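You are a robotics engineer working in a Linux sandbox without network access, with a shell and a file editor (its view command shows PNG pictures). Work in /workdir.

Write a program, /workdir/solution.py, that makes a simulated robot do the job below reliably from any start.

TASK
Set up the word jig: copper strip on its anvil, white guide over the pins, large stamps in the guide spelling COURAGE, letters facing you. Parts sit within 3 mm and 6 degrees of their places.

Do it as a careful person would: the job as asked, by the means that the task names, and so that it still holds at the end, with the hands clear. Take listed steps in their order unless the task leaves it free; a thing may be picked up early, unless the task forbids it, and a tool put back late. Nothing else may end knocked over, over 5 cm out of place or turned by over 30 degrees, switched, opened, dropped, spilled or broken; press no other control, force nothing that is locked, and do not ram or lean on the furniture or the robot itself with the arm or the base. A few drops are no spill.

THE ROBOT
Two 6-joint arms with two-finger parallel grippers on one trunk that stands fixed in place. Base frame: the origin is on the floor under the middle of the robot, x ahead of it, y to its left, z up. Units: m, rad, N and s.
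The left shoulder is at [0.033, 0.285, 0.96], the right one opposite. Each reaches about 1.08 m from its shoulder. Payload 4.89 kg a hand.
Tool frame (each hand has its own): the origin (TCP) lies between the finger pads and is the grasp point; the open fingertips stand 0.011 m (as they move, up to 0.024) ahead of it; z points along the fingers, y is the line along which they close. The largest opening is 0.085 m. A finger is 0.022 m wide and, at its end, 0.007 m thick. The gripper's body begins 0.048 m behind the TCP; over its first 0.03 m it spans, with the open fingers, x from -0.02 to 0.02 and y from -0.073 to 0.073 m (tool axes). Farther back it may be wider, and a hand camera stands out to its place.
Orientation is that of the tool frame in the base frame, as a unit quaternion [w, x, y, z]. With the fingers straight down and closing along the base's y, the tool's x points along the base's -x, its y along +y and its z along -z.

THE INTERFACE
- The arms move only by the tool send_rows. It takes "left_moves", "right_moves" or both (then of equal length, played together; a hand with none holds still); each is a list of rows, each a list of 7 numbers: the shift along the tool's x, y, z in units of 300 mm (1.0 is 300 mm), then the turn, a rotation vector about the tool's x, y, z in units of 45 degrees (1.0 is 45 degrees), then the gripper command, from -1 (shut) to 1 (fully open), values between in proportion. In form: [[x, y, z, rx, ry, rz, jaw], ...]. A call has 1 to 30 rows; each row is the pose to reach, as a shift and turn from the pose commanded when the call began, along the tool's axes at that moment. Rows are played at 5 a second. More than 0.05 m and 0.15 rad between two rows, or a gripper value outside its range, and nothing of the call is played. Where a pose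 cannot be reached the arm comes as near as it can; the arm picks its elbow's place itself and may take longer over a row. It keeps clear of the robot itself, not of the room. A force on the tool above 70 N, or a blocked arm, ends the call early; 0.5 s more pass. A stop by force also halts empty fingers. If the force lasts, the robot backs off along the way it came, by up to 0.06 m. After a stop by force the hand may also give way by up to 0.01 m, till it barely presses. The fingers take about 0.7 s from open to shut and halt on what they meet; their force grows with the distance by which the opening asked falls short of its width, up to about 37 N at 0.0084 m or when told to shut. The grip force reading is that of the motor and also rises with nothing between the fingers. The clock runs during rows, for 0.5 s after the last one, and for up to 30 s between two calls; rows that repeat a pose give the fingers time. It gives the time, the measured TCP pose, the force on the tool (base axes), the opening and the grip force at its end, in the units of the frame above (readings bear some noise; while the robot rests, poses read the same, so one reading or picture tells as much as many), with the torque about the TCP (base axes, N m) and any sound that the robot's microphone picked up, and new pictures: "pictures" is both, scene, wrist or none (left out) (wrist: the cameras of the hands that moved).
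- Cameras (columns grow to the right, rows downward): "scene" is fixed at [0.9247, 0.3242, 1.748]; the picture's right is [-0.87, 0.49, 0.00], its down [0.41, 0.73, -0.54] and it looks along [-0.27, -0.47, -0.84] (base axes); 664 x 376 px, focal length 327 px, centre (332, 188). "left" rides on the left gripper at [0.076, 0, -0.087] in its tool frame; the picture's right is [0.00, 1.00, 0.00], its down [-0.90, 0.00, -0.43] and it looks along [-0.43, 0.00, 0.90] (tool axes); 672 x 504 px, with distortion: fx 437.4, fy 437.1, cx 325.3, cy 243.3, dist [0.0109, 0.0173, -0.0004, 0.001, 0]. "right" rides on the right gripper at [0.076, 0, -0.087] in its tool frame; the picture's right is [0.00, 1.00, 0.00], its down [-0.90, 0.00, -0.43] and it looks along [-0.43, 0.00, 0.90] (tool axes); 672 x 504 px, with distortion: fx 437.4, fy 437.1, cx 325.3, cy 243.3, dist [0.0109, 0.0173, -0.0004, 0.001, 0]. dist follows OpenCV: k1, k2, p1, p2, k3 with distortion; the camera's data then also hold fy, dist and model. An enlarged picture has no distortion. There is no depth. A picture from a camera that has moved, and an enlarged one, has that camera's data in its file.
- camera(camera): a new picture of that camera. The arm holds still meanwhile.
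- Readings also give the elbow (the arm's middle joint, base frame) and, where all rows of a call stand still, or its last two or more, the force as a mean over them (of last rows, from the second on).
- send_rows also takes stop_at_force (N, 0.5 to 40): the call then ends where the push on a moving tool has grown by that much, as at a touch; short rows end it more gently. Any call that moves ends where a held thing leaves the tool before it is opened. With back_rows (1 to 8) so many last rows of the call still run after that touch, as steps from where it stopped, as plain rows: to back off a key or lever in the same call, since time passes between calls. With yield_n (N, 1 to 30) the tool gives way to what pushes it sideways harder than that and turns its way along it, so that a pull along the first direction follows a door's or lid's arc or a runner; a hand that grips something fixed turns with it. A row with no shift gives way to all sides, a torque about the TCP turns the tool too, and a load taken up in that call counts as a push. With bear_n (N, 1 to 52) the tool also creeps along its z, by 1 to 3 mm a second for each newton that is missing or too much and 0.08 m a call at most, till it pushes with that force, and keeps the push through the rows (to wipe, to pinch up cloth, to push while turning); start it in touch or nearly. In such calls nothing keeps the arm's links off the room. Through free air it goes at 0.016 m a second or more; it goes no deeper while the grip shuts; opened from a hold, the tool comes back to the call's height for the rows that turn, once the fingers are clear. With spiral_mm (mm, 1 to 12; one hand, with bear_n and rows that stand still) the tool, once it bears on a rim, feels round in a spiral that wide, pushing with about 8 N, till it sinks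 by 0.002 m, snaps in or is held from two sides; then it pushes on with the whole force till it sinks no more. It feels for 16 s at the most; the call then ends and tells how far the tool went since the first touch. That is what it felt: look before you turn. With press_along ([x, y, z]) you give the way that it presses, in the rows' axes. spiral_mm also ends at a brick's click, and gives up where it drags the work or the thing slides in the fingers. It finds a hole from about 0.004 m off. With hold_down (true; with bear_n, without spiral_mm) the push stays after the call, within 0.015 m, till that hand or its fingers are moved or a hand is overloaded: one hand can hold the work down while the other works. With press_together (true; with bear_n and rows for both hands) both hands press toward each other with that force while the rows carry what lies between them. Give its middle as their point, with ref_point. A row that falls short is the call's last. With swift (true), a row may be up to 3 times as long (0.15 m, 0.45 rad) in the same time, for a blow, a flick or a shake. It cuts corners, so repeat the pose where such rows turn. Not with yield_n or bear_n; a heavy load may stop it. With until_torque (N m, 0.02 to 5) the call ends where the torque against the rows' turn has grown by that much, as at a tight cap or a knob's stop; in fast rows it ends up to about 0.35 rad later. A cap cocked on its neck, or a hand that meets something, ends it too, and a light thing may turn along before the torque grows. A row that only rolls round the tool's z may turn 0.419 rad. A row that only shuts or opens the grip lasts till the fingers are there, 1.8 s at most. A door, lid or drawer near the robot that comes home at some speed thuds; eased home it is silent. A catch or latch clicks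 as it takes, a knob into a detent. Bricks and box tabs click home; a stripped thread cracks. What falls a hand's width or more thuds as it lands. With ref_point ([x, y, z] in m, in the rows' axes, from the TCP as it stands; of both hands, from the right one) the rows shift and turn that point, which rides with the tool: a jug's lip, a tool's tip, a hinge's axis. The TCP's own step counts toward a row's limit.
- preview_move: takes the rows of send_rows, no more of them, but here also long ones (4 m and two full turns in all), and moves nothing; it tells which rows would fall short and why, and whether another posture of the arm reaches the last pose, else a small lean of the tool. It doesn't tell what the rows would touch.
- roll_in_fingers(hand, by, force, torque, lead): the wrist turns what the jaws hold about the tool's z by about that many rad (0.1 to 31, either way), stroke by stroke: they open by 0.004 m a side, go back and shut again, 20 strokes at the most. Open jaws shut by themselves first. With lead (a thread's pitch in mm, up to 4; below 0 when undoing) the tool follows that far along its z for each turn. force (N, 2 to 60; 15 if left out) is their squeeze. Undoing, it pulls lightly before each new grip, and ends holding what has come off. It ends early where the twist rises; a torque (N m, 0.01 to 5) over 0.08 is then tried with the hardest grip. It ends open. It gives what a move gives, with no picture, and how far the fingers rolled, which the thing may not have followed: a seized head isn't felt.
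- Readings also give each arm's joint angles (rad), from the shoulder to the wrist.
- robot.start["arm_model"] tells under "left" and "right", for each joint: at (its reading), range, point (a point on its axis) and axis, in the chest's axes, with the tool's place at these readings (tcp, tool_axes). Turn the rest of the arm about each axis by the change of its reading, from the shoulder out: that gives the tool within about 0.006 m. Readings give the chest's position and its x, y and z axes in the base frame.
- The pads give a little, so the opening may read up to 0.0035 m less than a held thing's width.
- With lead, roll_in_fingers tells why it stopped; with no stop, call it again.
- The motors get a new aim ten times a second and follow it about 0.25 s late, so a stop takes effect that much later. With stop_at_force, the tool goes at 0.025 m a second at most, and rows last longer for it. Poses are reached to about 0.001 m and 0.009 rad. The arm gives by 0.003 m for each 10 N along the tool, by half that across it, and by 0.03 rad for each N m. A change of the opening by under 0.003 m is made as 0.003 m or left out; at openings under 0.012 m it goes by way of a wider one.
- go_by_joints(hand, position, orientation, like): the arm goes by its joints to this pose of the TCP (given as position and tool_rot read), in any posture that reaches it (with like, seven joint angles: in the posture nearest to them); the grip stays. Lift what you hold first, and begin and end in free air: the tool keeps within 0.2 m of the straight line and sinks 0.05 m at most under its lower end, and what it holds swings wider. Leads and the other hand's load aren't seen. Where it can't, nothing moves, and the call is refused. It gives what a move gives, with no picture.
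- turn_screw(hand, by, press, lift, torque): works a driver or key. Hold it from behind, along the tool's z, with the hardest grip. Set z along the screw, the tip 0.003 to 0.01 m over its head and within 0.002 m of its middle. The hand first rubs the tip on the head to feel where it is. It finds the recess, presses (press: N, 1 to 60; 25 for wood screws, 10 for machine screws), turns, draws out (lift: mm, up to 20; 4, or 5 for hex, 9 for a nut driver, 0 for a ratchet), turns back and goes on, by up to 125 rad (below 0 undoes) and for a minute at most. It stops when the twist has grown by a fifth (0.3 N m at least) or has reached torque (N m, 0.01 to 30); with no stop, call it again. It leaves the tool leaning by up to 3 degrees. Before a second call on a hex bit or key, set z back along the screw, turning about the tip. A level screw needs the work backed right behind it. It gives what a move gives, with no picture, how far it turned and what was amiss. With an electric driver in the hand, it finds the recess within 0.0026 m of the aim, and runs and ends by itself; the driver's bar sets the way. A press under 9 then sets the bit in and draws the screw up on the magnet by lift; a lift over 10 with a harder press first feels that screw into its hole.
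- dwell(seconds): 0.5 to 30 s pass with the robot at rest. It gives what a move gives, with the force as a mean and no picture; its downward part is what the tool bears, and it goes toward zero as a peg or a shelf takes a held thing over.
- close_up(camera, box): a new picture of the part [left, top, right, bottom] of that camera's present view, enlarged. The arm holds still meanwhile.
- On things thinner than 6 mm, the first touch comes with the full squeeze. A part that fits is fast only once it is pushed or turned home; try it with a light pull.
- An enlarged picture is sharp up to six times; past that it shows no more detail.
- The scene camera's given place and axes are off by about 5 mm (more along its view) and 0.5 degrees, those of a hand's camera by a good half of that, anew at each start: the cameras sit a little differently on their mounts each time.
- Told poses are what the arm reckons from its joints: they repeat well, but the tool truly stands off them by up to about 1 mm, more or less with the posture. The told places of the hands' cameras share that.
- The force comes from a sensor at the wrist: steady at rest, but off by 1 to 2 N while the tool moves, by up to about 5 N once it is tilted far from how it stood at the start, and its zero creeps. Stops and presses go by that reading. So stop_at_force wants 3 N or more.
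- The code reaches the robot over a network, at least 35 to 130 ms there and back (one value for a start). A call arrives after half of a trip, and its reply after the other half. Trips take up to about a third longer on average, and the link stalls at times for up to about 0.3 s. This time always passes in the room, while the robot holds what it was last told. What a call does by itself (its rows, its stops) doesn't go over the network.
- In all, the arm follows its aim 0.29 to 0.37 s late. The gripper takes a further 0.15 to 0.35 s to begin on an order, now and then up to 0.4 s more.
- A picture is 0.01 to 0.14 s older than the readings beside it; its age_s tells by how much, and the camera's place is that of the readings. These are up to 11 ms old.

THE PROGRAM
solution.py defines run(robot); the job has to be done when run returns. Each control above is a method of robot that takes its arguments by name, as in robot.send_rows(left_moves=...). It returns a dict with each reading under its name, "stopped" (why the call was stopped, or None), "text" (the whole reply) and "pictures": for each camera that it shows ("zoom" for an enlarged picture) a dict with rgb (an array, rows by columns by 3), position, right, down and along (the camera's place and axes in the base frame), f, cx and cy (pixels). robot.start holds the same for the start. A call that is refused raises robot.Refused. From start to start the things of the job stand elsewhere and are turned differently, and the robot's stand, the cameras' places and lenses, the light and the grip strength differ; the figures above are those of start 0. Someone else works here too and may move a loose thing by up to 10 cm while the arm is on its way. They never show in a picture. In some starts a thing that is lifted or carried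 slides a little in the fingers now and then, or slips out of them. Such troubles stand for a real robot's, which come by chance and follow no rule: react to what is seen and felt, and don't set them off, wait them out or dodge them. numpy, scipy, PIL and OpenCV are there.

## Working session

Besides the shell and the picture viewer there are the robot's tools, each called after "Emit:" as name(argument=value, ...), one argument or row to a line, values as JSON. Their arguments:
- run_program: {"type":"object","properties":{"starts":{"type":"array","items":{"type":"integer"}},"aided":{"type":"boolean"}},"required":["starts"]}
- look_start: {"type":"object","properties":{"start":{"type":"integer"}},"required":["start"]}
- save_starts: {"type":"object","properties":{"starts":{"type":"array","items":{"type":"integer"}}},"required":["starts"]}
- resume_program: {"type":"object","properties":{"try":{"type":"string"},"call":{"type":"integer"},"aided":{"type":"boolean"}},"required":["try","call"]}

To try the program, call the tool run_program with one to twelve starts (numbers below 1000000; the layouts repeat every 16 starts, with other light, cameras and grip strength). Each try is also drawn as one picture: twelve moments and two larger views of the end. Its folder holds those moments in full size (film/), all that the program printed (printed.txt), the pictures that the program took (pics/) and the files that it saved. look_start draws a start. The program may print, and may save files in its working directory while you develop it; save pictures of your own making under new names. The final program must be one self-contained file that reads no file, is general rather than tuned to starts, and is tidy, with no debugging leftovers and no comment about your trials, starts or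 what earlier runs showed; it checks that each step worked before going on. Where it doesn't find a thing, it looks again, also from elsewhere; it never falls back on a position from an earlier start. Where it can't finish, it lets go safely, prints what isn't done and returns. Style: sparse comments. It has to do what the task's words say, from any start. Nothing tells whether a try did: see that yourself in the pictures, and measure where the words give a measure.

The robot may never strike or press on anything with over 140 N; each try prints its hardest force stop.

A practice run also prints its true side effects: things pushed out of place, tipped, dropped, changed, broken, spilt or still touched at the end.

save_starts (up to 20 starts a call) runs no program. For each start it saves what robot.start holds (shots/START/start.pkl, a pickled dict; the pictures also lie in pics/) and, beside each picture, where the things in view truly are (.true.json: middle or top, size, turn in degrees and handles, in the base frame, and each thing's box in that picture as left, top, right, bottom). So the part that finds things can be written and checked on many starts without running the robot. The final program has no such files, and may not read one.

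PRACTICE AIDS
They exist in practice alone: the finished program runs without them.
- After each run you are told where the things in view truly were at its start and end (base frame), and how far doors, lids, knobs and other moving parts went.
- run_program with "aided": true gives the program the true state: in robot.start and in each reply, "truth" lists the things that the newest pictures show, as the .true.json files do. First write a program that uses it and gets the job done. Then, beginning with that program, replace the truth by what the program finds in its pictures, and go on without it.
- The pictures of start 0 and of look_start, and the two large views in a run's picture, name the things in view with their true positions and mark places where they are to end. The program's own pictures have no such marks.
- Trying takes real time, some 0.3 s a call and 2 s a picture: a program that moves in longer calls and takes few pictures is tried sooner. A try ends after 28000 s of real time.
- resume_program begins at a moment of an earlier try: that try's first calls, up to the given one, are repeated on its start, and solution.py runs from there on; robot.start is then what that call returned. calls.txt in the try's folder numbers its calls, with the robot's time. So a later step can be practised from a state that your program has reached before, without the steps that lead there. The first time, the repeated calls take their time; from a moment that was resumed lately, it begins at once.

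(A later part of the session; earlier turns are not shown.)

View /workdir/tmp/a.png

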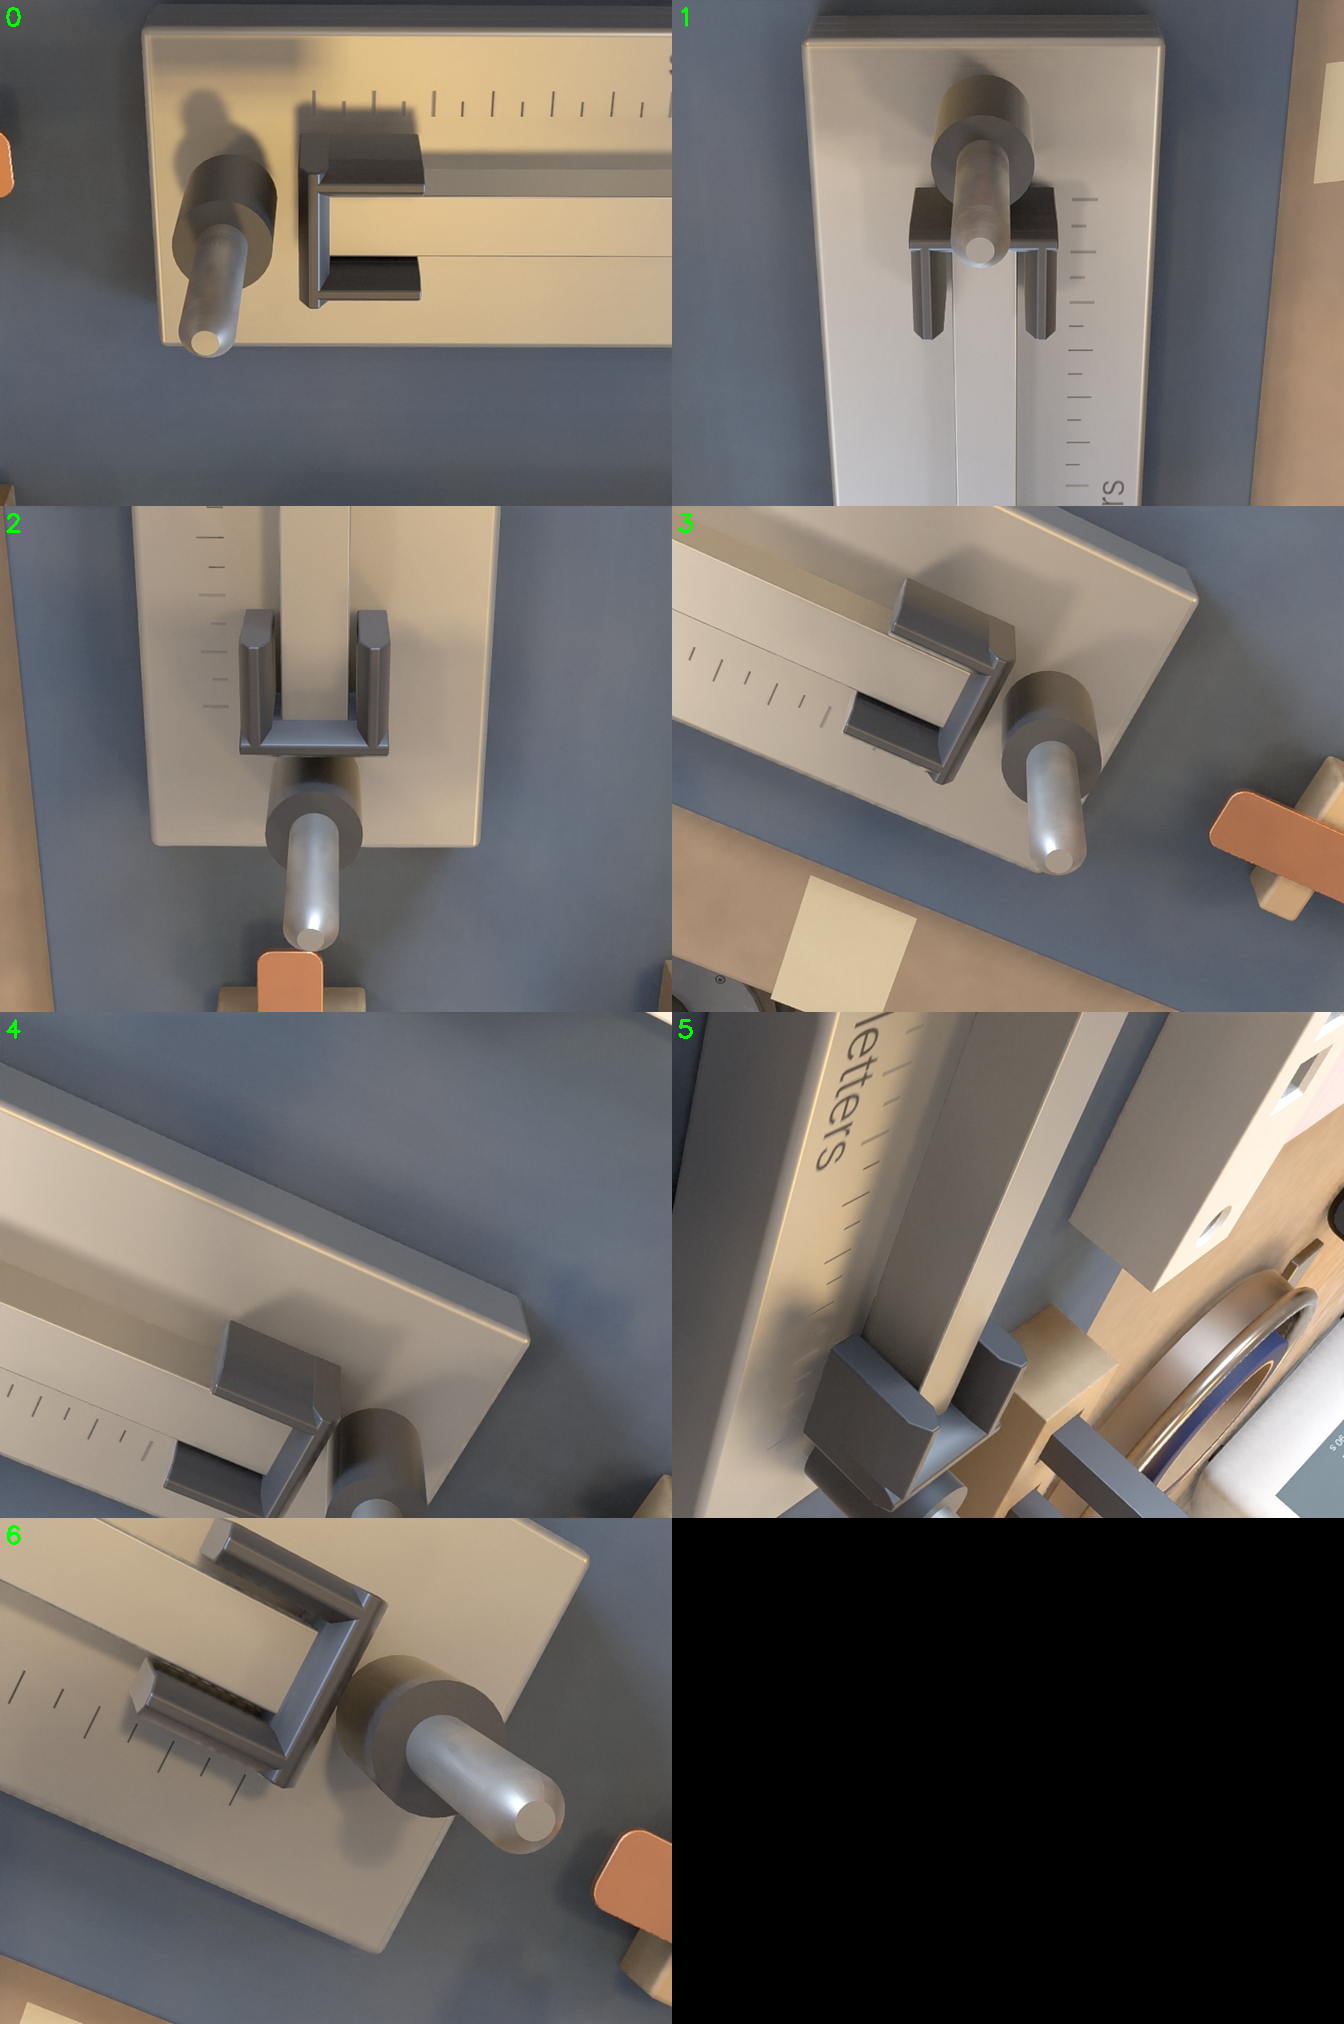

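View /workdir/tmp/b.png

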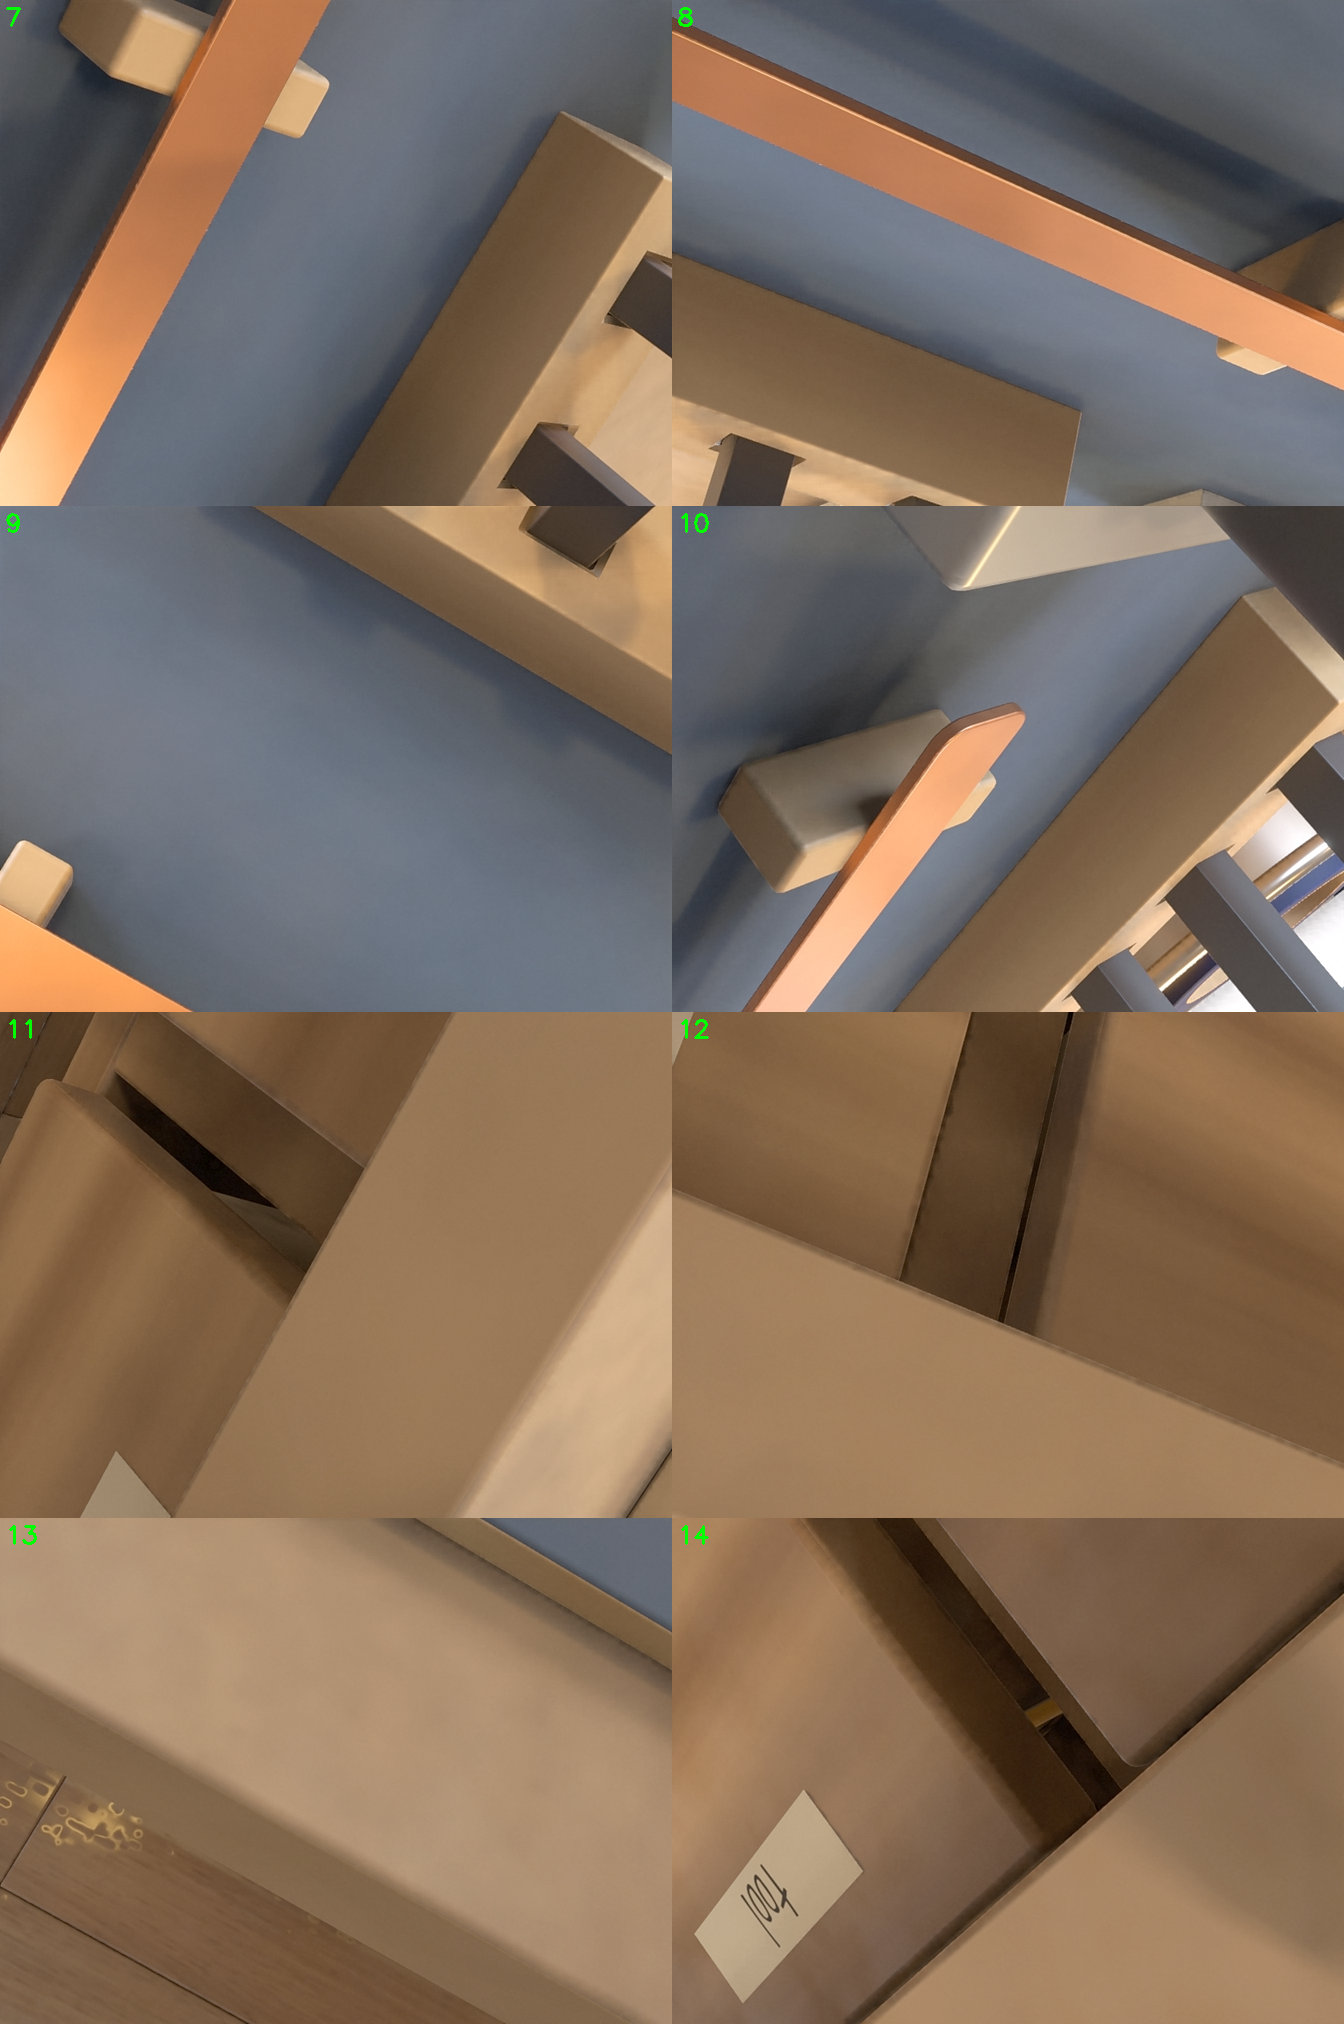

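View /workdir/tmp/c.png

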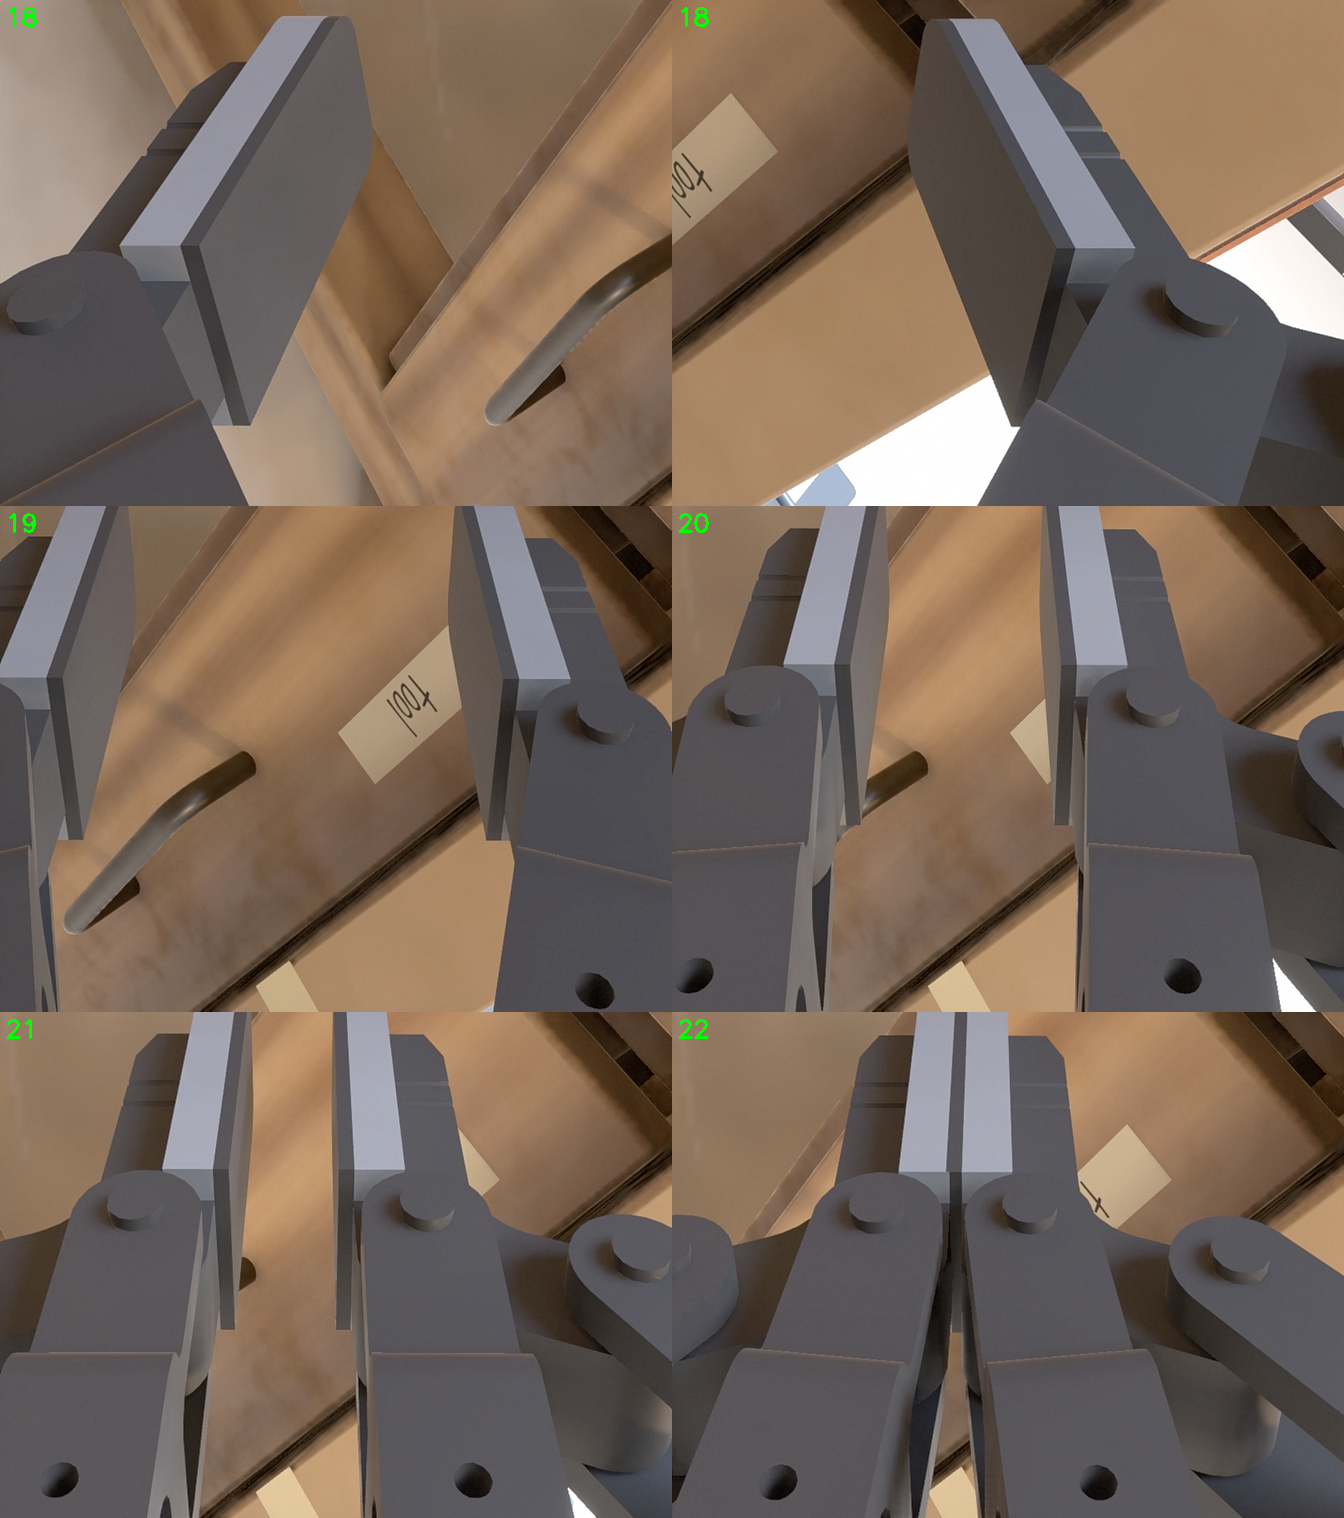

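```bash
cd /workdir; sed -n 1,30p runs/004_start8/calls.txt | cut -c1-220; python3 -c "
import pickle
out=pickle.load(open('runs/004_start8/out.pkl','rb'))
for r in out[:7]: print(r['right_position'],r['right_tool_rot'],r['right_joint angles'],r['stopped'],[k for k in r if 'right' in k and k not in out[0]])
"
```

```text
1 2.1 s send_rows
2 3.2 s send_rows
3 5.0 s send_rows
4 6.5 s send_rows
5 6.6 s close_up
6 7.7 s send_rows
7 11.2 s send_rows
8 12.6 s send_rows
9 12.7 s close_up
10 13.8 s send_rows
11 19.6 s send_rows
12 21.1 s send_rows
13 21.2 s close_up
14 22.3 s send_rows
15 24.9 s send_rows
16 26.4 s send_rows
17 26.5 s close_up
18 27.6 s send_rows
19 28.4 s send_rows
20 30.1 s send_rows
21 30.2 s close_up
22 31.5 s send_rows
23 35.0 s send_rows
24 36.6 s send_rows
25 36.7 s close_up
26 37.8 s send_rows
27 41.0 s send_rows
28 42.4 s send_rows
29 42.5 s close_up
30 43.6 s send_rows
[0.685, -0.0298, 0.9396] [0.0, 0.0, 1.0, 0.001] [0.375, 0.634, 0.0, 1.251, 1.887, 1.569, 0.375] None []
[0.695, -0.0394, 0.9394] [-0.001, -0.705, 0.709, 0.002] [0.356, 0.644, 0.0, 1.234, 1.873, 1.567, -1.21] None []
[0.6946, -0.0197, 0.9396] [-0.001, 0.706, 0.708, -0.001] [0.382, 0.668, 0.0, 1.192, 1.857, 1.569, 1.951] None []
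[0.7008, -0.0292, 0.9394] [0.0, 0.975, 0.223, -0.001] [0.368, 0.668, 0.0, 1.192, 1.859, 1.571, 3.061] None []
[0.7304, -0.0162, 0.9177] [-0.005, 0.975, 0.223, -0.002] [0.367, 0.764, 0.0, 1.084, 1.845, 1.56, 3.058] None []
[0.6488, 0.0221, 0.8696] [0.458, 0.576, 0.662, 0.142] [0.712, 0.831, 0.0, 1.618, 3.039, 2.435, 1.868] None []
[0.6616, -0.036, 0.878] [0.072, 0.958, 0.248, 0.126] [0.443, 0.592, 0.0, 1.592, 2.409, 1.758, 3.056] None []
```

```bash
cd /workdir; cat > dev/base.py <<'EOF'
import numpy as np, cv2, pickle, time
from scipy.spatial.transform import Rotation as Rot

def q2R(q): return Rot.from_quat([q[1],q[2],q[3],q[0]]).as_matrix()
DOWN=np.diag([-1.,1,-1])
def Rz(a): return Rot.from_euler('z',a).as_matrix()
def Ry(a): return Rot.from_euler('y',a).as_matrix()
def Rx(a): return Rot.from_euler('x',a).as_matrix()
def expm(w): return cv2.Rodrigues(np.asarray(w,float))[0]
def logm(R): return Rot.from_matrix(R).as_rotvec()
class Kin:
    def __init__(s,start,side):
        m=start['arm_model'][side]; k=[0,1,3,4,5,6]
        A=np.array(start['chest axes']).T; o=np.array(start['chest position'])
        s.at=np.array(m['at'])[k]; s.range=np.array(m['range'])[k]
        s.point=np.array(m['point'])[k]@A.T+o; s.axis=np.array(m['axis'])[k]@A.T
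        s.axis/=np.linalg.norm(s.axis,axis=1)[:,None]
        s.tcp=A@m['tcp']+o; s.R0=A@np.array(m['tool_axes']).T
    def fk(s,q):
        R=np.eye(3); t=np.zeros(3); ax=[]; pt=[]
        for a,p,d in zip(s.axis,s.point,q-s.at):
            ax.append(R@a); pt.append(R@p+t)
            E=expm(a*d); t=t+R@(p-E@p); R=R@E
        p=R@s.tcp+t; ax=np.array(ax)
        return p,R@s.R0,np.vstack([np.cross(ax,p-np.array(pt)).T,ax.T])
    def ik(s,p,R,q):
        q=np.array(q,float)
        for _ in range(60):
            p1,R1,J=s.fk(q); e=np.r_[p-p1,logm(R@R1.T)]
            if np.abs(e).max()<2e-4: return q
            d=np.linalg.solve(J.T@J+1e-5*np.eye(6),J.T@e); q+=d*min(1,0.3/np.abs(d).max())
            q[2]=max(q[2],0.03)
        return None
class Arm:
    def __init__(s,robot,side):
        s.r=robot; s.side=side; s.jaw=1.0; s.take(robot.start); s.kin=Kin(robot.start,side)
    def take(s,r):
        s.last=r; s.p=np.array(r[s.side+'_position'],float); s.R=q2R(r[s.side+'_tool_rot']); s.q=np.delete(r[s.side+'_joint angles'],2)
        s.f=np.array(r[s.side+'_ft_force']); s.w=r[s.side+'_gripper_width']
        return r
    def move(s,p=None,R=None,jaw=None,step=0.04,astep=0.13,hold=1,**kw):
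        p=s.p if p is None else np.array(p,float); R=s.R if R is None else R
        if jaw is not None: s.jaw=jaw
        d=s.R.T@(p-s.p); w=logm(s.R.T@R)
        n=max(1,int(np.ceil(max(np.linalg.norm(d)/step,np.linalg.norm(w)/astep))))
        if n+hold>30:
            s.move(s.p+(p-s.p)/2,s.R@expm(w/2),None,step,astep,0,**kw)
            return s.move(p,R,None,step,astep,hold,**kw)
        rows=[[float(x) for x in [*(d*min(1,i/n)/0.3),*(w*min(1,i/n)/(np.pi/4)),s.jaw]] for i in range(1,n+1+hold)]
        return s.take(s.r.send_rows(**{s.side+'_moves':rows},**kw))
EOF
cat > dev/reach.py <<'EOF'
import sys; sys.path.insert(0,'dev')
from base import *
st=pickle.load(open('shots/8/start.pkl','rb'))
for side,sg in (('right',-1),('left',1)):
    K=Kin(st,side); q0=K.at
    print(side)
    T={'right':[(0.795,0.134,0.955),(0.795,0.134,0.99),(0.88,-0.092,0.925),(0.88,-0.092,0.97),(0.795,0.1,0.96),(0.645,0.05,0.9),(0.795,0.1,0.855),(0.895,-0.05,0.84),(0.895,-0.05,0.87)],
       'left':[(0.795,-0.101,0.955),(0.795,-0.101,0.99),(0.88,0.11,0.925),(0.88,0.11,0.97),(0.895,0.05,0.84),(0.895,0.05,0.87),(0.895,0.107,0.84)]}[side]
    for p in T:
        o=[]
        for lean in (0,10,15,20,25,30,35):
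            R=Rx(-sg*np.radians(lean))@Rz(-sg*np.pi/2)@DOWN
            q=K.ik(np.array([0.6,sg*0.1,0.95]),R,q0); q=K.ik(np.array(p),R,q)
            o.append('  -  ' if q is None else '%.2f '%q[2])
        print(p,o,np.round(R[:,0],2),np.round(R[:,2],2),None if q is None else q.round(2))
EOF
python3 dev/reach.py
```

```text
right
(0.795, 0.134, 0.955) ['  -  ', '  -  ', '0.35 ', '0.50 ', '0.61 ', '0.70 ', '0.78 '] [-0.   -0.82 -0.57] [ 0.    0.57 -0.82] [ 0.36  0.97  0.78  1.99  1.   -1.15]
(0.795, 0.134, 0.99) ['  -  ', '  -  ', '0.15 ', '0.39 ', '0.53 ', '0.64 ', '0.72 '] [-0.   -0.82 -0.57] [ 0.    0.57 -0.82] [ 0.36  0.95  0.72  1.91  1.   -1.15]
(0.88, -0.092, 0.925) ['0.40 ', '0.57 ', '0.63 ', '0.69 ', '0.74 ', '0.79 ', '0.83 '] [-0.   -0.82 -0.57] [ 0.    0.57 -0.82] [ 0.07  0.96  0.83  1.84  0.96 -1.49]
(0.88, -0.092, 0.97) ['0.19 ', '0.44 ', '0.53 ', '0.60 ', '0.66 ', '0.71 ', '0.76 '] [-0.   -0.82 -0.57] [ 0.    0.57 -0.82] [ 0.07  0.94  0.76  1.74  0.96 -1.49]
(0.795, 0.1, 0.96) ['  -  ', '0.40 ', '0.53 ', '0.64 ', '0.73 ', '0.80 ', '0.87 '] [-0.   -0.82 -0.57] [ 0.    0.57 -0.82] [ 0.32  0.91  0.87  2.    0.99 -1.19]
(0.645, 0.05, 0.9) ['1.25 ', '1.36 ', '1.41 ', '1.46 ', '1.51 ', '1.55 ', '1.59 '] [-0.   -0.82 -0.57] [ 0.    0.57 -0.82] [ 0.31  0.61  1.59  2.41  0.99 -1.19]
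(0.795, 0.1, 0.855) ['0.38 ', '0.63 ', '0.72 ', '0.79 ', '0.86 ', '0.92 ', '0.97 '] [-0.   -0.82 -0.57] [ 0.    0.57 -0.82] [ 0.32  1.01  0.97  2.19  0.99 -1.19]
(0.895, -0.05, 0.84) ['0.20 ', '0.46 ', '0.54 ', '0.61 ', '0.66 ', '0.71 ', '0.75 '] [-0.   -0.82 -0.57] [ 0.    0.57 -0.82] [ 0.12  1.12  0.75  1.95  0.96 -1.43]
(0.895, -0.05, 0.87) ['  -  ', '0.40 ', '0.49 ', '0.57 ', '0.63 ', '0.69 ', '0.73 '] [-0.   -0.82 -0.57] [ 0.    0.57 -0.82] [ 0.12  1.09  0.73  1.9   0.96 -1.43]
left
(0.795, -0.101, 0.955) ['  -  ', '0.41 ', '0.54 ', '0.65 ', '0.73 ', '0.81 ', '0.88 '] [-0.    0.82 -0.57] [ 0.   -0.57 -0.82] [ 0.32  0.92  0.88  2.01  0.99 -1.19]
(0.795, -0.101, 0.99) ['  -  ', '0.25 ', '0.44 ', '0.56 ', '0.66 ', '0.75 ', '0.82 '] [-0.    0.82 -0.57] [ 0.   -0.57 -0.82] [ 0.32  0.9   0.82  1.93  0.99 -1.19]
(0.88, 0.11, 0.925) ['0.48 ', '0.62 ', '0.67 ', '0.72 ', '0.77 ', '0.81 ', '0.85 '] [-0.    0.82 -0.57] [ 0.   -0.57 -0.82] [ 0.04  0.95  0.85  1.83  0.96 -1.52]
(0.88, 0.11, 0.97) ['0.32 ', '0.50 ', '0.57 ', '0.63 ', '0.69 ', '0.74 ', '0.78 '] [-0.    0.82 -0.57] [ 0.   -0.57 -0.82] [ 0.04  0.92  0.78  1.74  0.96 -1.52]
(0.895, 0.05, 0.84) ['0.20 ', '0.46 ', '0.54 ', '0.61 ', '0.67 ', '0.71 ', '0.76 '] [-0.    0.82 -0.57] [ 0.   -0.57 -0.82] [ 0.11  1.12  0.76  1.95  0.96 -1.43]
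(0.895, 0.05, 0.87) ['  -  ', '0.41 ', '0.50 ', '0.57 ', '0.63 ', '0.69 ', '0.73 '] [-0.    0.82 -0.57] [ 0.   -0.57 -0.82] [ 0.11  1.09  0.73  1.9   0.96 -1.43]
(0.895, 0.107, 0.84) ['0.51 ', '0.63 ', '0.69 ', '0.73 ', '0.77 ', '0.81 ', '0.84 '] [-0.    0.82 -0.57] [ 0.   -0.57 -0.82] [ 0.05  1.07  0.84  1.94  0.96 -1.51]
```

```bash
cd /workdir; cat > dev/tri.py <<'EOF'
import sys; sys.path.insert(0,'dev')
from base import *
from scipy.optimize import least_squares
out=pickle.load(open('runs/004_start8/out.pkl','rb'))
o3=pickle.load(open('runs/003_start8/out.pkl','rb'))
Z={i:r['zooms'][0] for i,r in enumerate(out)}
for k,i in (('a',3),('b',5),('c',7),('d',9),('e',11),('f',13),('g',15)): Z[k]=o3[i]['pictures']['zoom']
def cam(z,x):
    C=np.array([z['right'],z['down'],z['along']]).T
    return np.array(z['position'])+C@x[:3], C@expm(x[3:])
def proj(z,x,P):
    o,C=cam(z,x); c=(P-o)@C
    return np.array([z['f']*c[0]/c[2]+z['cx'],z['f']*c[1]/c[2]+z['cy']])
obs={
'pin tip':{0:(205,343),1:(308,250),2:(310,434),3:(386,355),6:(535,303),'a':(921-672,351),'f':(299,790-506)},
'tick0 in':{0:(314,117),1:(401,199),2:(229,200),6:(245,257),'a':(995-672,182),'f':(363,757-506)},
'tick0 out':{0:(314,91),1:(426,199),2:(203,200),6:(230,287),'a':(995-672,164),'f':(381,757-506)},
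'tick4 in':{0:(433,117),1:(398,302),2:(225,89),3:(151,222),6:(100,189)},
'plate far corner':{0:(163,345),1:(133,41),2:(481,339),3:(525,95),6:(589,41)},
'plate near corner':{0:(143,33),1:(493,42),2:(152,339),6:(380,435)},
'collar':{0:(222,245),1:(311,160),2:(314,326),3:(379,254),6:(437,231)},
'wall ridge near in':{0:(425,188),1:(369,339),2:(253,142),6:(141,185),5:(266,418)},
'wall ridge far in':{0:(421,296),1:(257,339),2:(378,142),3:(221,130),6:(206,38),5:(353,351)},
'anvil end far':{2:(347,214),6:(318,114)},
'anvil end near':{2:(283,214),6:(277,195)},
}
names=list(obs)
def res(v):
    x=v[:6]; r=[]
    for i,n in enumerate(names):
        for k,uv in obs[n].items(): r+=list((proj(Z[k],x,v[6+3*i:9+3*i])-uv)*(1 if i<4 else 0.2))
    r+=list(x[:3]/0.004)+list(x[3:]/0.005)
    return np.array(r)
v=np.r_[np.zeros(6),np.tile([0.695,-0.03,0.83],len(names))]
s=least_squares(res,v,loss='soft_l1'); v=s.x
print(v[:6].round(4))
for i,n in enumerate(names):
    P=v[6+3*i:9+3*i]
    print(n,((P-[0.695,0.05,0])*1000).round(1),[ (k,(proj(Z[k],v[:6],P)-uv).round(0).tolist()) for k,uv in obs[n].items()])
EOF
python3 dev/tri.py
```

```text
[ 0.0034  0.0006 -0.0102 -0.0011  0.0048 -0.0025]
pin tip [-3.00e-01 -9.39e+01  8.76e+02] [(0, [0.0, 0.0]), (1, [1.0, -0.0]), (2, [0.0, -1.0]), (3, [2.0, 0.0]), (6, [-0.0, 0.0]), ('a', [-2.0, 0.0]), ('f', [0.0, 1.0])]
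tick0 in [-15.5 -79.4 825.4] [(0, [-0.0, -1.0]), (1, [-1.0, 0.0]), (2, [-1.0, 0.0]), (6, [0.0, -0.0]), ('a', [0.0, 0.0]), ('f', [0.0, 0.0])]
tick0 out [-19.9 -79.4 825.4] [(0, [-0.0, 0.0]), (1, [-0.0, -0.0]), (2, [-0.0, 0.0]), (6, [-0.0, -0.0]), ('a', [0.0, -0.0]), ('f', [-0.0, -0.0])]
tick4 in [-15.5 -59.3 825.7] [(0, [1.0, -0.0]), (1, [0.0, 1.0]), (2, [-1.0, 1.0]), (3, [8.0, -21.0]), (6, [-0.0, 0.0])]
plate far corner [  29.  -107.2  824.3] [(0, [0.0, -0.0]), (1, [-0.0, 1.0]), (2, [-4.0, 1.0]), (3, [2.0, -2.0]), (6, [0.0, -0.0])]
plate near corner [ -29.9 -107.2  825. ] [(0, [0.0, -2.0]), (1, [-2.0, 0.0]), (2, [2.0, 0.0]), (6, [-0.0, 1.0])]
collar [-4.000e-01 -9.390e+01  8.438e+02] [(0, [1.0, -1.0]), (1, [0.0, 1.0]), (2, [-0.0, -0.0]), (3, [2.0, 1.0]), (6, [1.0, -1.0])]
wall ridge near in [-10.  -61.6 843.2] [(0, [1.0, -1.0]), (1, [2.0, 1.0]), (2, [-2.0, -2.0]), (6, [4.0, -3.0]), (5, [-1.0, 1.0])]
wall ridge far in [  8.5 -61.6 843.3] [(0, [1.0, -4.0]), (1, [3.0, 1.0]), (2, [-7.0, -1.0]), (3, [-1.0, -6.0]), (6, [16.0, -8.0]), (5, [-1.0, 5.0])]
anvil end far [  5.  -76.7 837.1] [(2, [0.0, -0.0]), (6, [-0.0, 0.0])]
anvil end near [ -5.5 -76.7 837.3] [(2, [-0.0, 0.0]), (6, [0.0, -0.0])]
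```

```bash
cd /workdir; cat dev/base.py > solution.py; cat >> solution.py <<'EOF'
def tip(w): return 0.011+np.sqrt(0.0575**2-(0.037-(0.085-w)/2)**2)-0.044
def jaw(w): return w/0.0425-1
def run(robot):
    T=robot.start['truth']
    g=lambda n:[o for o in T if o['name']==n]
    S=np.array(g('copper strip')[0]['centre']); J=np.array([S[0]+0.005,S[1]+0.208,0]); G=np.array(g('stamp guide')[0]['centre'])
    A={'right':Arm(robot,'right'),'left':Arm(robot,'left')}
    out=[]
    def log(a,t):
        print(t,a.p.round(4),a.f,a.last[a.side+'_torque'],a.w,a.last[a.side+'_finger_force'],a.last['stopped'],a.last['time'],[l for l in a.last['text'].split('\n') if ':' not in l or 'reach' in l or 'sound' in l])
    def snap(a,tag,boxes=()):
        r=dict(robot.camera(camera=a.side)); r['tag']=tag; r['p']=a.p; r['R']=a.R; r['w']=a.w
        r['zooms']=[robot.close_up(camera=a.side,box=b)['pictures']['zoom'] for b in boxes]; out.append(r)
    def pose(side,lean):
        sg=1 if side=='left' else -1
        return Rx(-sg*np.radians(lean))@Rz(-sg*np.pi/2)@DOWN
    def park(a): 
        a.move([a.p[0],a.p[1],max(a.p[2],1.0)]); a.move([0.55,0.45*(1 if a.side=='left' else -1),1.08])
    up=lambda h:np.array([0,0,h])
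    park(A['left'])
    a=A['right']; R=pose('right',0)
    p=S+up(tip(0.013)-0.005)
    a.move(p+up(0.12),R,jaw(0.035)); a.move(p+up(0.03),R); snap(a,'strip pre'); a.move(p,R,step=0.01); log(a,'at strip')
    a.move(jaw=-1,hold=4); log(a,'grip')
    a.move(p+up(0.08),R); log(a,'lift')
    p=np.array([J[0],J[1],0.838+tip(0.013)-0.005])
    a.move(p+up(0.06),R); a.move(p+up(0.012),R); snap(a,'strip hover',[[213,60,437,228]])
    a.move(p-up(0.003),R,step=0.003,stop_at_force=5); log(a,'down')
    a.move(jaw=jaw(0.025),hold=4); a.move(p+up(0.1),R); snap(a,'strip done')
    side='right' if G[1]<0.01 else 'left'
    if side=='left': park(a)
    a=A[side]; R=pose(side,15)
    p=np.array([G[0],G[1],0.809+0.008])-R[:,2]*tip(0.03)
    a.move(p+up(0.12),R,jaw(0.05)); a.move(p+up(0.03),R); snap(a,'guide pre'); a.move(p,R,step=0.01); log(a,'at guide')
    a.move(jaw=-1,hold=4); log(a,'grip')
    a.move(p+up(0.08),R); log(a,'lift')
    p=np.array([J[0],J[1],0.844+0.008])-R[:,2]*tip(0.03)
    a.move(p+up(0.045),R); a.move(p+up(0.036),R); snap(a,'guide hover',[[213,0,437,168]])
    for h in (0.03,0.024,0.015,0.005,-0.003):
        a.move(p+up(h),R,step=0.003,stop_at_force=8); log(a,'down')
    a.move(jaw=jaw(0.045),hold=4); a.move(p+up(0.1),R); snap(a,'guide done')
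    rack={'U':-0.256,'R':-0.224,'O':-0.192,'G':0.16,'E':0.192,'C':0.224,'A':0.256}
    for i,ch in enumerate('COURAGE'):
        side='left' if rack[ch]>0 else 'right'
        if a.side!=side: park(a)
        a=A[side]; R=pose(side,20)
        ty=-0.003 if side=='right' else -0.007
        off=np.array([0,ty,-0.013])-R[:,2]*tip(0.01)
        p=np.array([J[0]+0.085,J[1]+rack[ch],0.884])+off
        a.move([a.p[0],a.p[1],max(a.p[2],0.97)]); a.move(p+up(0.07),R,jaw(0.03)); a.move(p+up(0.025),R)
        if i in (0,1): snap(a,ch+' pre',[[213,130,437,298]])
        a.move(p,R,step=0.01)
        a.move(jaw=-1,hold=4); log(a,'grip '+ch)
        a.move(p+up(0.04),R,step=0.01); log(a,'lift')
        p2=np.array([J[0],J[1]+(3-i)*0.017,0.914])+off
        a.move(p+up(0.085),R); a.move(p2+up(0.055)+[0.03,0,0],R); a.move(p2+up(0.035),R); a.move(p2+up(0.035),R)
        snap(a,ch+' hover',[[213,130,437,298]])
        for h in (0.026,0.02,-0.003):
            a.move(p2+up(h),R,step=0.003,stop_at_force=8); log(a,'down %.1f'%((a.p-p2)[2]*1000))
            if a.last['stopped']: break
        a.move(jaw=jaw(0.022),hold=4); a.move(p2+up(0.04),R)
    a.move([J[0],J[1],1.0],DOWN,1); snap(a,'end',[[168,100,504,352]])
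    pickle.dump(out,open('out.pkl','wb'))
EOF
```

```text
(no output)
```

Emit:
run_program(
  starts=[8],
  aided=true,
)

```text
start 8: the program ran to its end; ended at 236 s after 166 calls; force stops 0; side effects: none; picture: runs/005_start8/film.png
truly, at the start (base frame, m): copper strip middle [0.69, -0.158, 0.822], turned -90.0 degrees; stamp guide middle [0.795, 0.05, 0.821], turned -90.0 degrees; large letter stamp middle [0.78, 0.274, 0.846], turned -90.0 degrees; large letter stamp middle [0.78, -0.142, 0.846], turned -90.0 degrees; large letter stamp middle [0.78, -0.206, 0.846], turned -90.0 degrees; large letter stamp middle [0.78, -0.174, 0.846], turned -90.0 degrees; large letter stamp middle [0.78, 0.306, 0.846], turned -90.0 degrees; large letter stamp middle [0.78, 0.21, 0.846], turned -90.0 degrees; large letter stamp middle [0.78, 0.242, 0.846], turned -90.0 degrees; spare letter stamp middle [0.78, -0.11, 0.846], turned -90.0 degrees; word jig middle [0.695, 0.05, 0.842], turned -90.0 degrees; blue work board middle [0.735, 0.05, 0.815], turned -90.0 degrees; finished cuff bracelet middle [0.902, 0.35, 0.803], turned -10.0 degrees; brass key tag middle [0.895, 0.45, 0.801], turned -85.0 degrees
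truly, at the end (base frame, m): stamp guide middle [0.695, 0.05, 0.857], turned -90.0 degrees; large letter stamp middle [0.695, 0.104, 0.876], turned -90.0 degrees; large letter stamp middle [0.695, 0.086, 0.876], turned -90.0 degrees; large letter stamp middle [0.695, 0.068, 0.876], turned -90.0 degrees; large letter stamp middle [0.695, 0.05, 0.876], turned -90.0 degrees; large letter stamp middle [0.696, 0.032, 0.876], turned -90.0 degrees; large letter stamp middle [0.695, 0.014, 0.876], turned -90.0 degrees; large letter stamp middle [0.696, -0.003, 0.876], turned -90.0 degrees; word jig middle [0.695, 0.05, 0.842], turned -90.0 degrees; blue work board middle [0.735, 0.05, 0.815], turned -90.0 degrees; spare letter stamp middle [0.78, -0.11, 0.846], turned -90.0 degrees; small letter stamp middle [0.92, 0.121, 0.803], turned -82.0 degrees; small letter stamp middle [0.915, 0.153, 0.803], turned -96.0 degrees; heart stamp middle [0.945, 0.093, 0.803], turned -87.0 degrees; notebook page middle [0.966, -0.018, 0.811], its own corners [[0.865, 0.057, 0.811], [0.862, -0.089, 0.811], [1.067, -0.093, 0.811], [1.069, 0.053, 0.811]], 100% lying open; spiral notebook middle [0.969, -0.015, 0.807], turned 89.0 degrees
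truly, parts that move: silverware drawer slides from 0 (shut) to 330 (open) mm: 0 at the start, 0 to 0 on the way, 0 at the end; silver blank length turns from 0 (shut) to 75 (open) degrees: 0 at the start, 0 to 0 on the way, 0 at the end
1, 0.0] 0.01 37.5 None 114.4 []
down 26.3 [0.6949 0.0563 0.9503] [ 0.  -0.4 -1.7] [0.14, 0.01, 0.01] 0.01 38.0 None 121.7 []
down 19.4 [0.6951 0.0549 0.9434] [-0.6 -0.3 -1.9] [0.15, 0.03, 0.02] 0.01 37.4 None 123.2 []
down -1.0 [0.6951 0.0561 0.923 ] [-0.4 -0.9  1.8] [0.11, -0.02, 0.02] 0.01 37.5 None 125.7 []
grip R [ 0.7804 -0.1852  0.8948] [ 0.   0.2 -1.1] [0.07, -0.05, 0.01] 0.01 37.9 None 137.6 []
lift [ 0.78   -0.1854  0.9343] [-0.2  0.2 -2.2] [0.09, -0.03, -0.01] 0.01 38.2 None 139.2 []
down 26.2 [0.6949 0.0389 0.9502] [ 0.1 -0.2 -1.2] [0.1, 0.01, 0.03] 0.01 38.0 None 146.3 []
down 20.0 [0.6948 0.0389 0.944 ] [ 0.   0.  -1.6] [0.08, -0.08, 0.0] 0.01 37.8 None 147.8 []
down 0.3 [0.695  0.0386 0.9243] [-0.9 -0.9  4.3] [0.18, 0.05, 0.02] 0.01 37.8 None 150.3 []
grip A [0.78   0.3081 0.8948] [ 0.4 -1.2  0.6] [0.19, 0.12, -0.01] 0.01 37.7 None 166.9 []
lift [0.7791 0.3071 0.9336] [ 0.1 -1.2 -1. ] [0.13, 0.04, -0.03] 0.01 37.3 None 168.6 []
down 25.4 [0.695  0.0338 0.9494] [ 0.3 -1.4  0. ] [0.21, 0.07, -0.02] 0.01 37.3 None 176.2 []
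down 19.9 [0.6945 0.0344 0.9439] [ 0.3 -1.4 -0.3] [0.21, 0.06, -0.01] 0.01 37.8 None 177.4 []
down 0.1 [0.6951 0.0346 0.9241] [ 0.  -0.6  6.4] [0.14, 0.21, -0.03] 0.01 38.1 None 179.9 []
grip G [0.7799 0.2112 0.8939] [ 0.5 -1.3  0.6] [0.2, 0.08, -0.02] 0.01 37.5 None 191.4 []
lift [0.7801 0.2111 0.9347] [ 0.5 -1.1 -0.6] [0.14, 0.09, -0.05] 0.01 37.9 None 193.3 []
down 26.2 [0.6946 0.017  0.9502] [ 1.4 -3.4  0.4] [0.01, 0.1, -0.05] 0.01 37.9 None 200.4 []
down 20.9 [0.6949 0.0167 0.9449] [ 0.6 -4.6  1.3] [-0.15, 0.09, 0.01] 0.01 38.0 None 201.8 []
down 1.6 [0.6954 0.0172 0.9256] [ 0.5 -2.6  0.8] [0.23, 0.08, -0.03] 0.01 37.9 stopped in row 9 (left hand): the force on the tool changed by as much as was asked; the commanded pose now lies on the row's line, as far along as the tool got 204.3 []
grip E [0.7801 0.2436 0.8938] [ 0.2 -1.   0.3] [0.17, 0.05, 0.0] 0.01 38.0 None 215.9 []
lift [0.7794 0.2432 0.9345] [ 0.4 -1.1 -1.2] [0.12, 0.08, -0.02] 0.01 37.8 None 217.8 []
down 26.2 [ 6.947e-01 -5.000e-04  9.502e-01] [ 0.3 -1.3 -0.4] [0.17, 0.07, -0.01] 0.01 38.3 None 225.1 []
down 21.4 [6.950e-01 1.000e-04 9.454e-01] [ 0.3 -4.8  1.6] [-0.1, 0.09, 0.01] 0.01 38.1 None 226.6 []
down -0.2 [ 6.947e-01 -2.000e-04  9.238e-01] [ 0.5 -2.1  0.2] [0.18, 0.09, 0.02] 0.01 37.1 stopped in row 10 (left hand): the force on the tool changed by as much as was asked; the commanded pose now lies on the row's line, as far along as the tool got 229.2 []
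```

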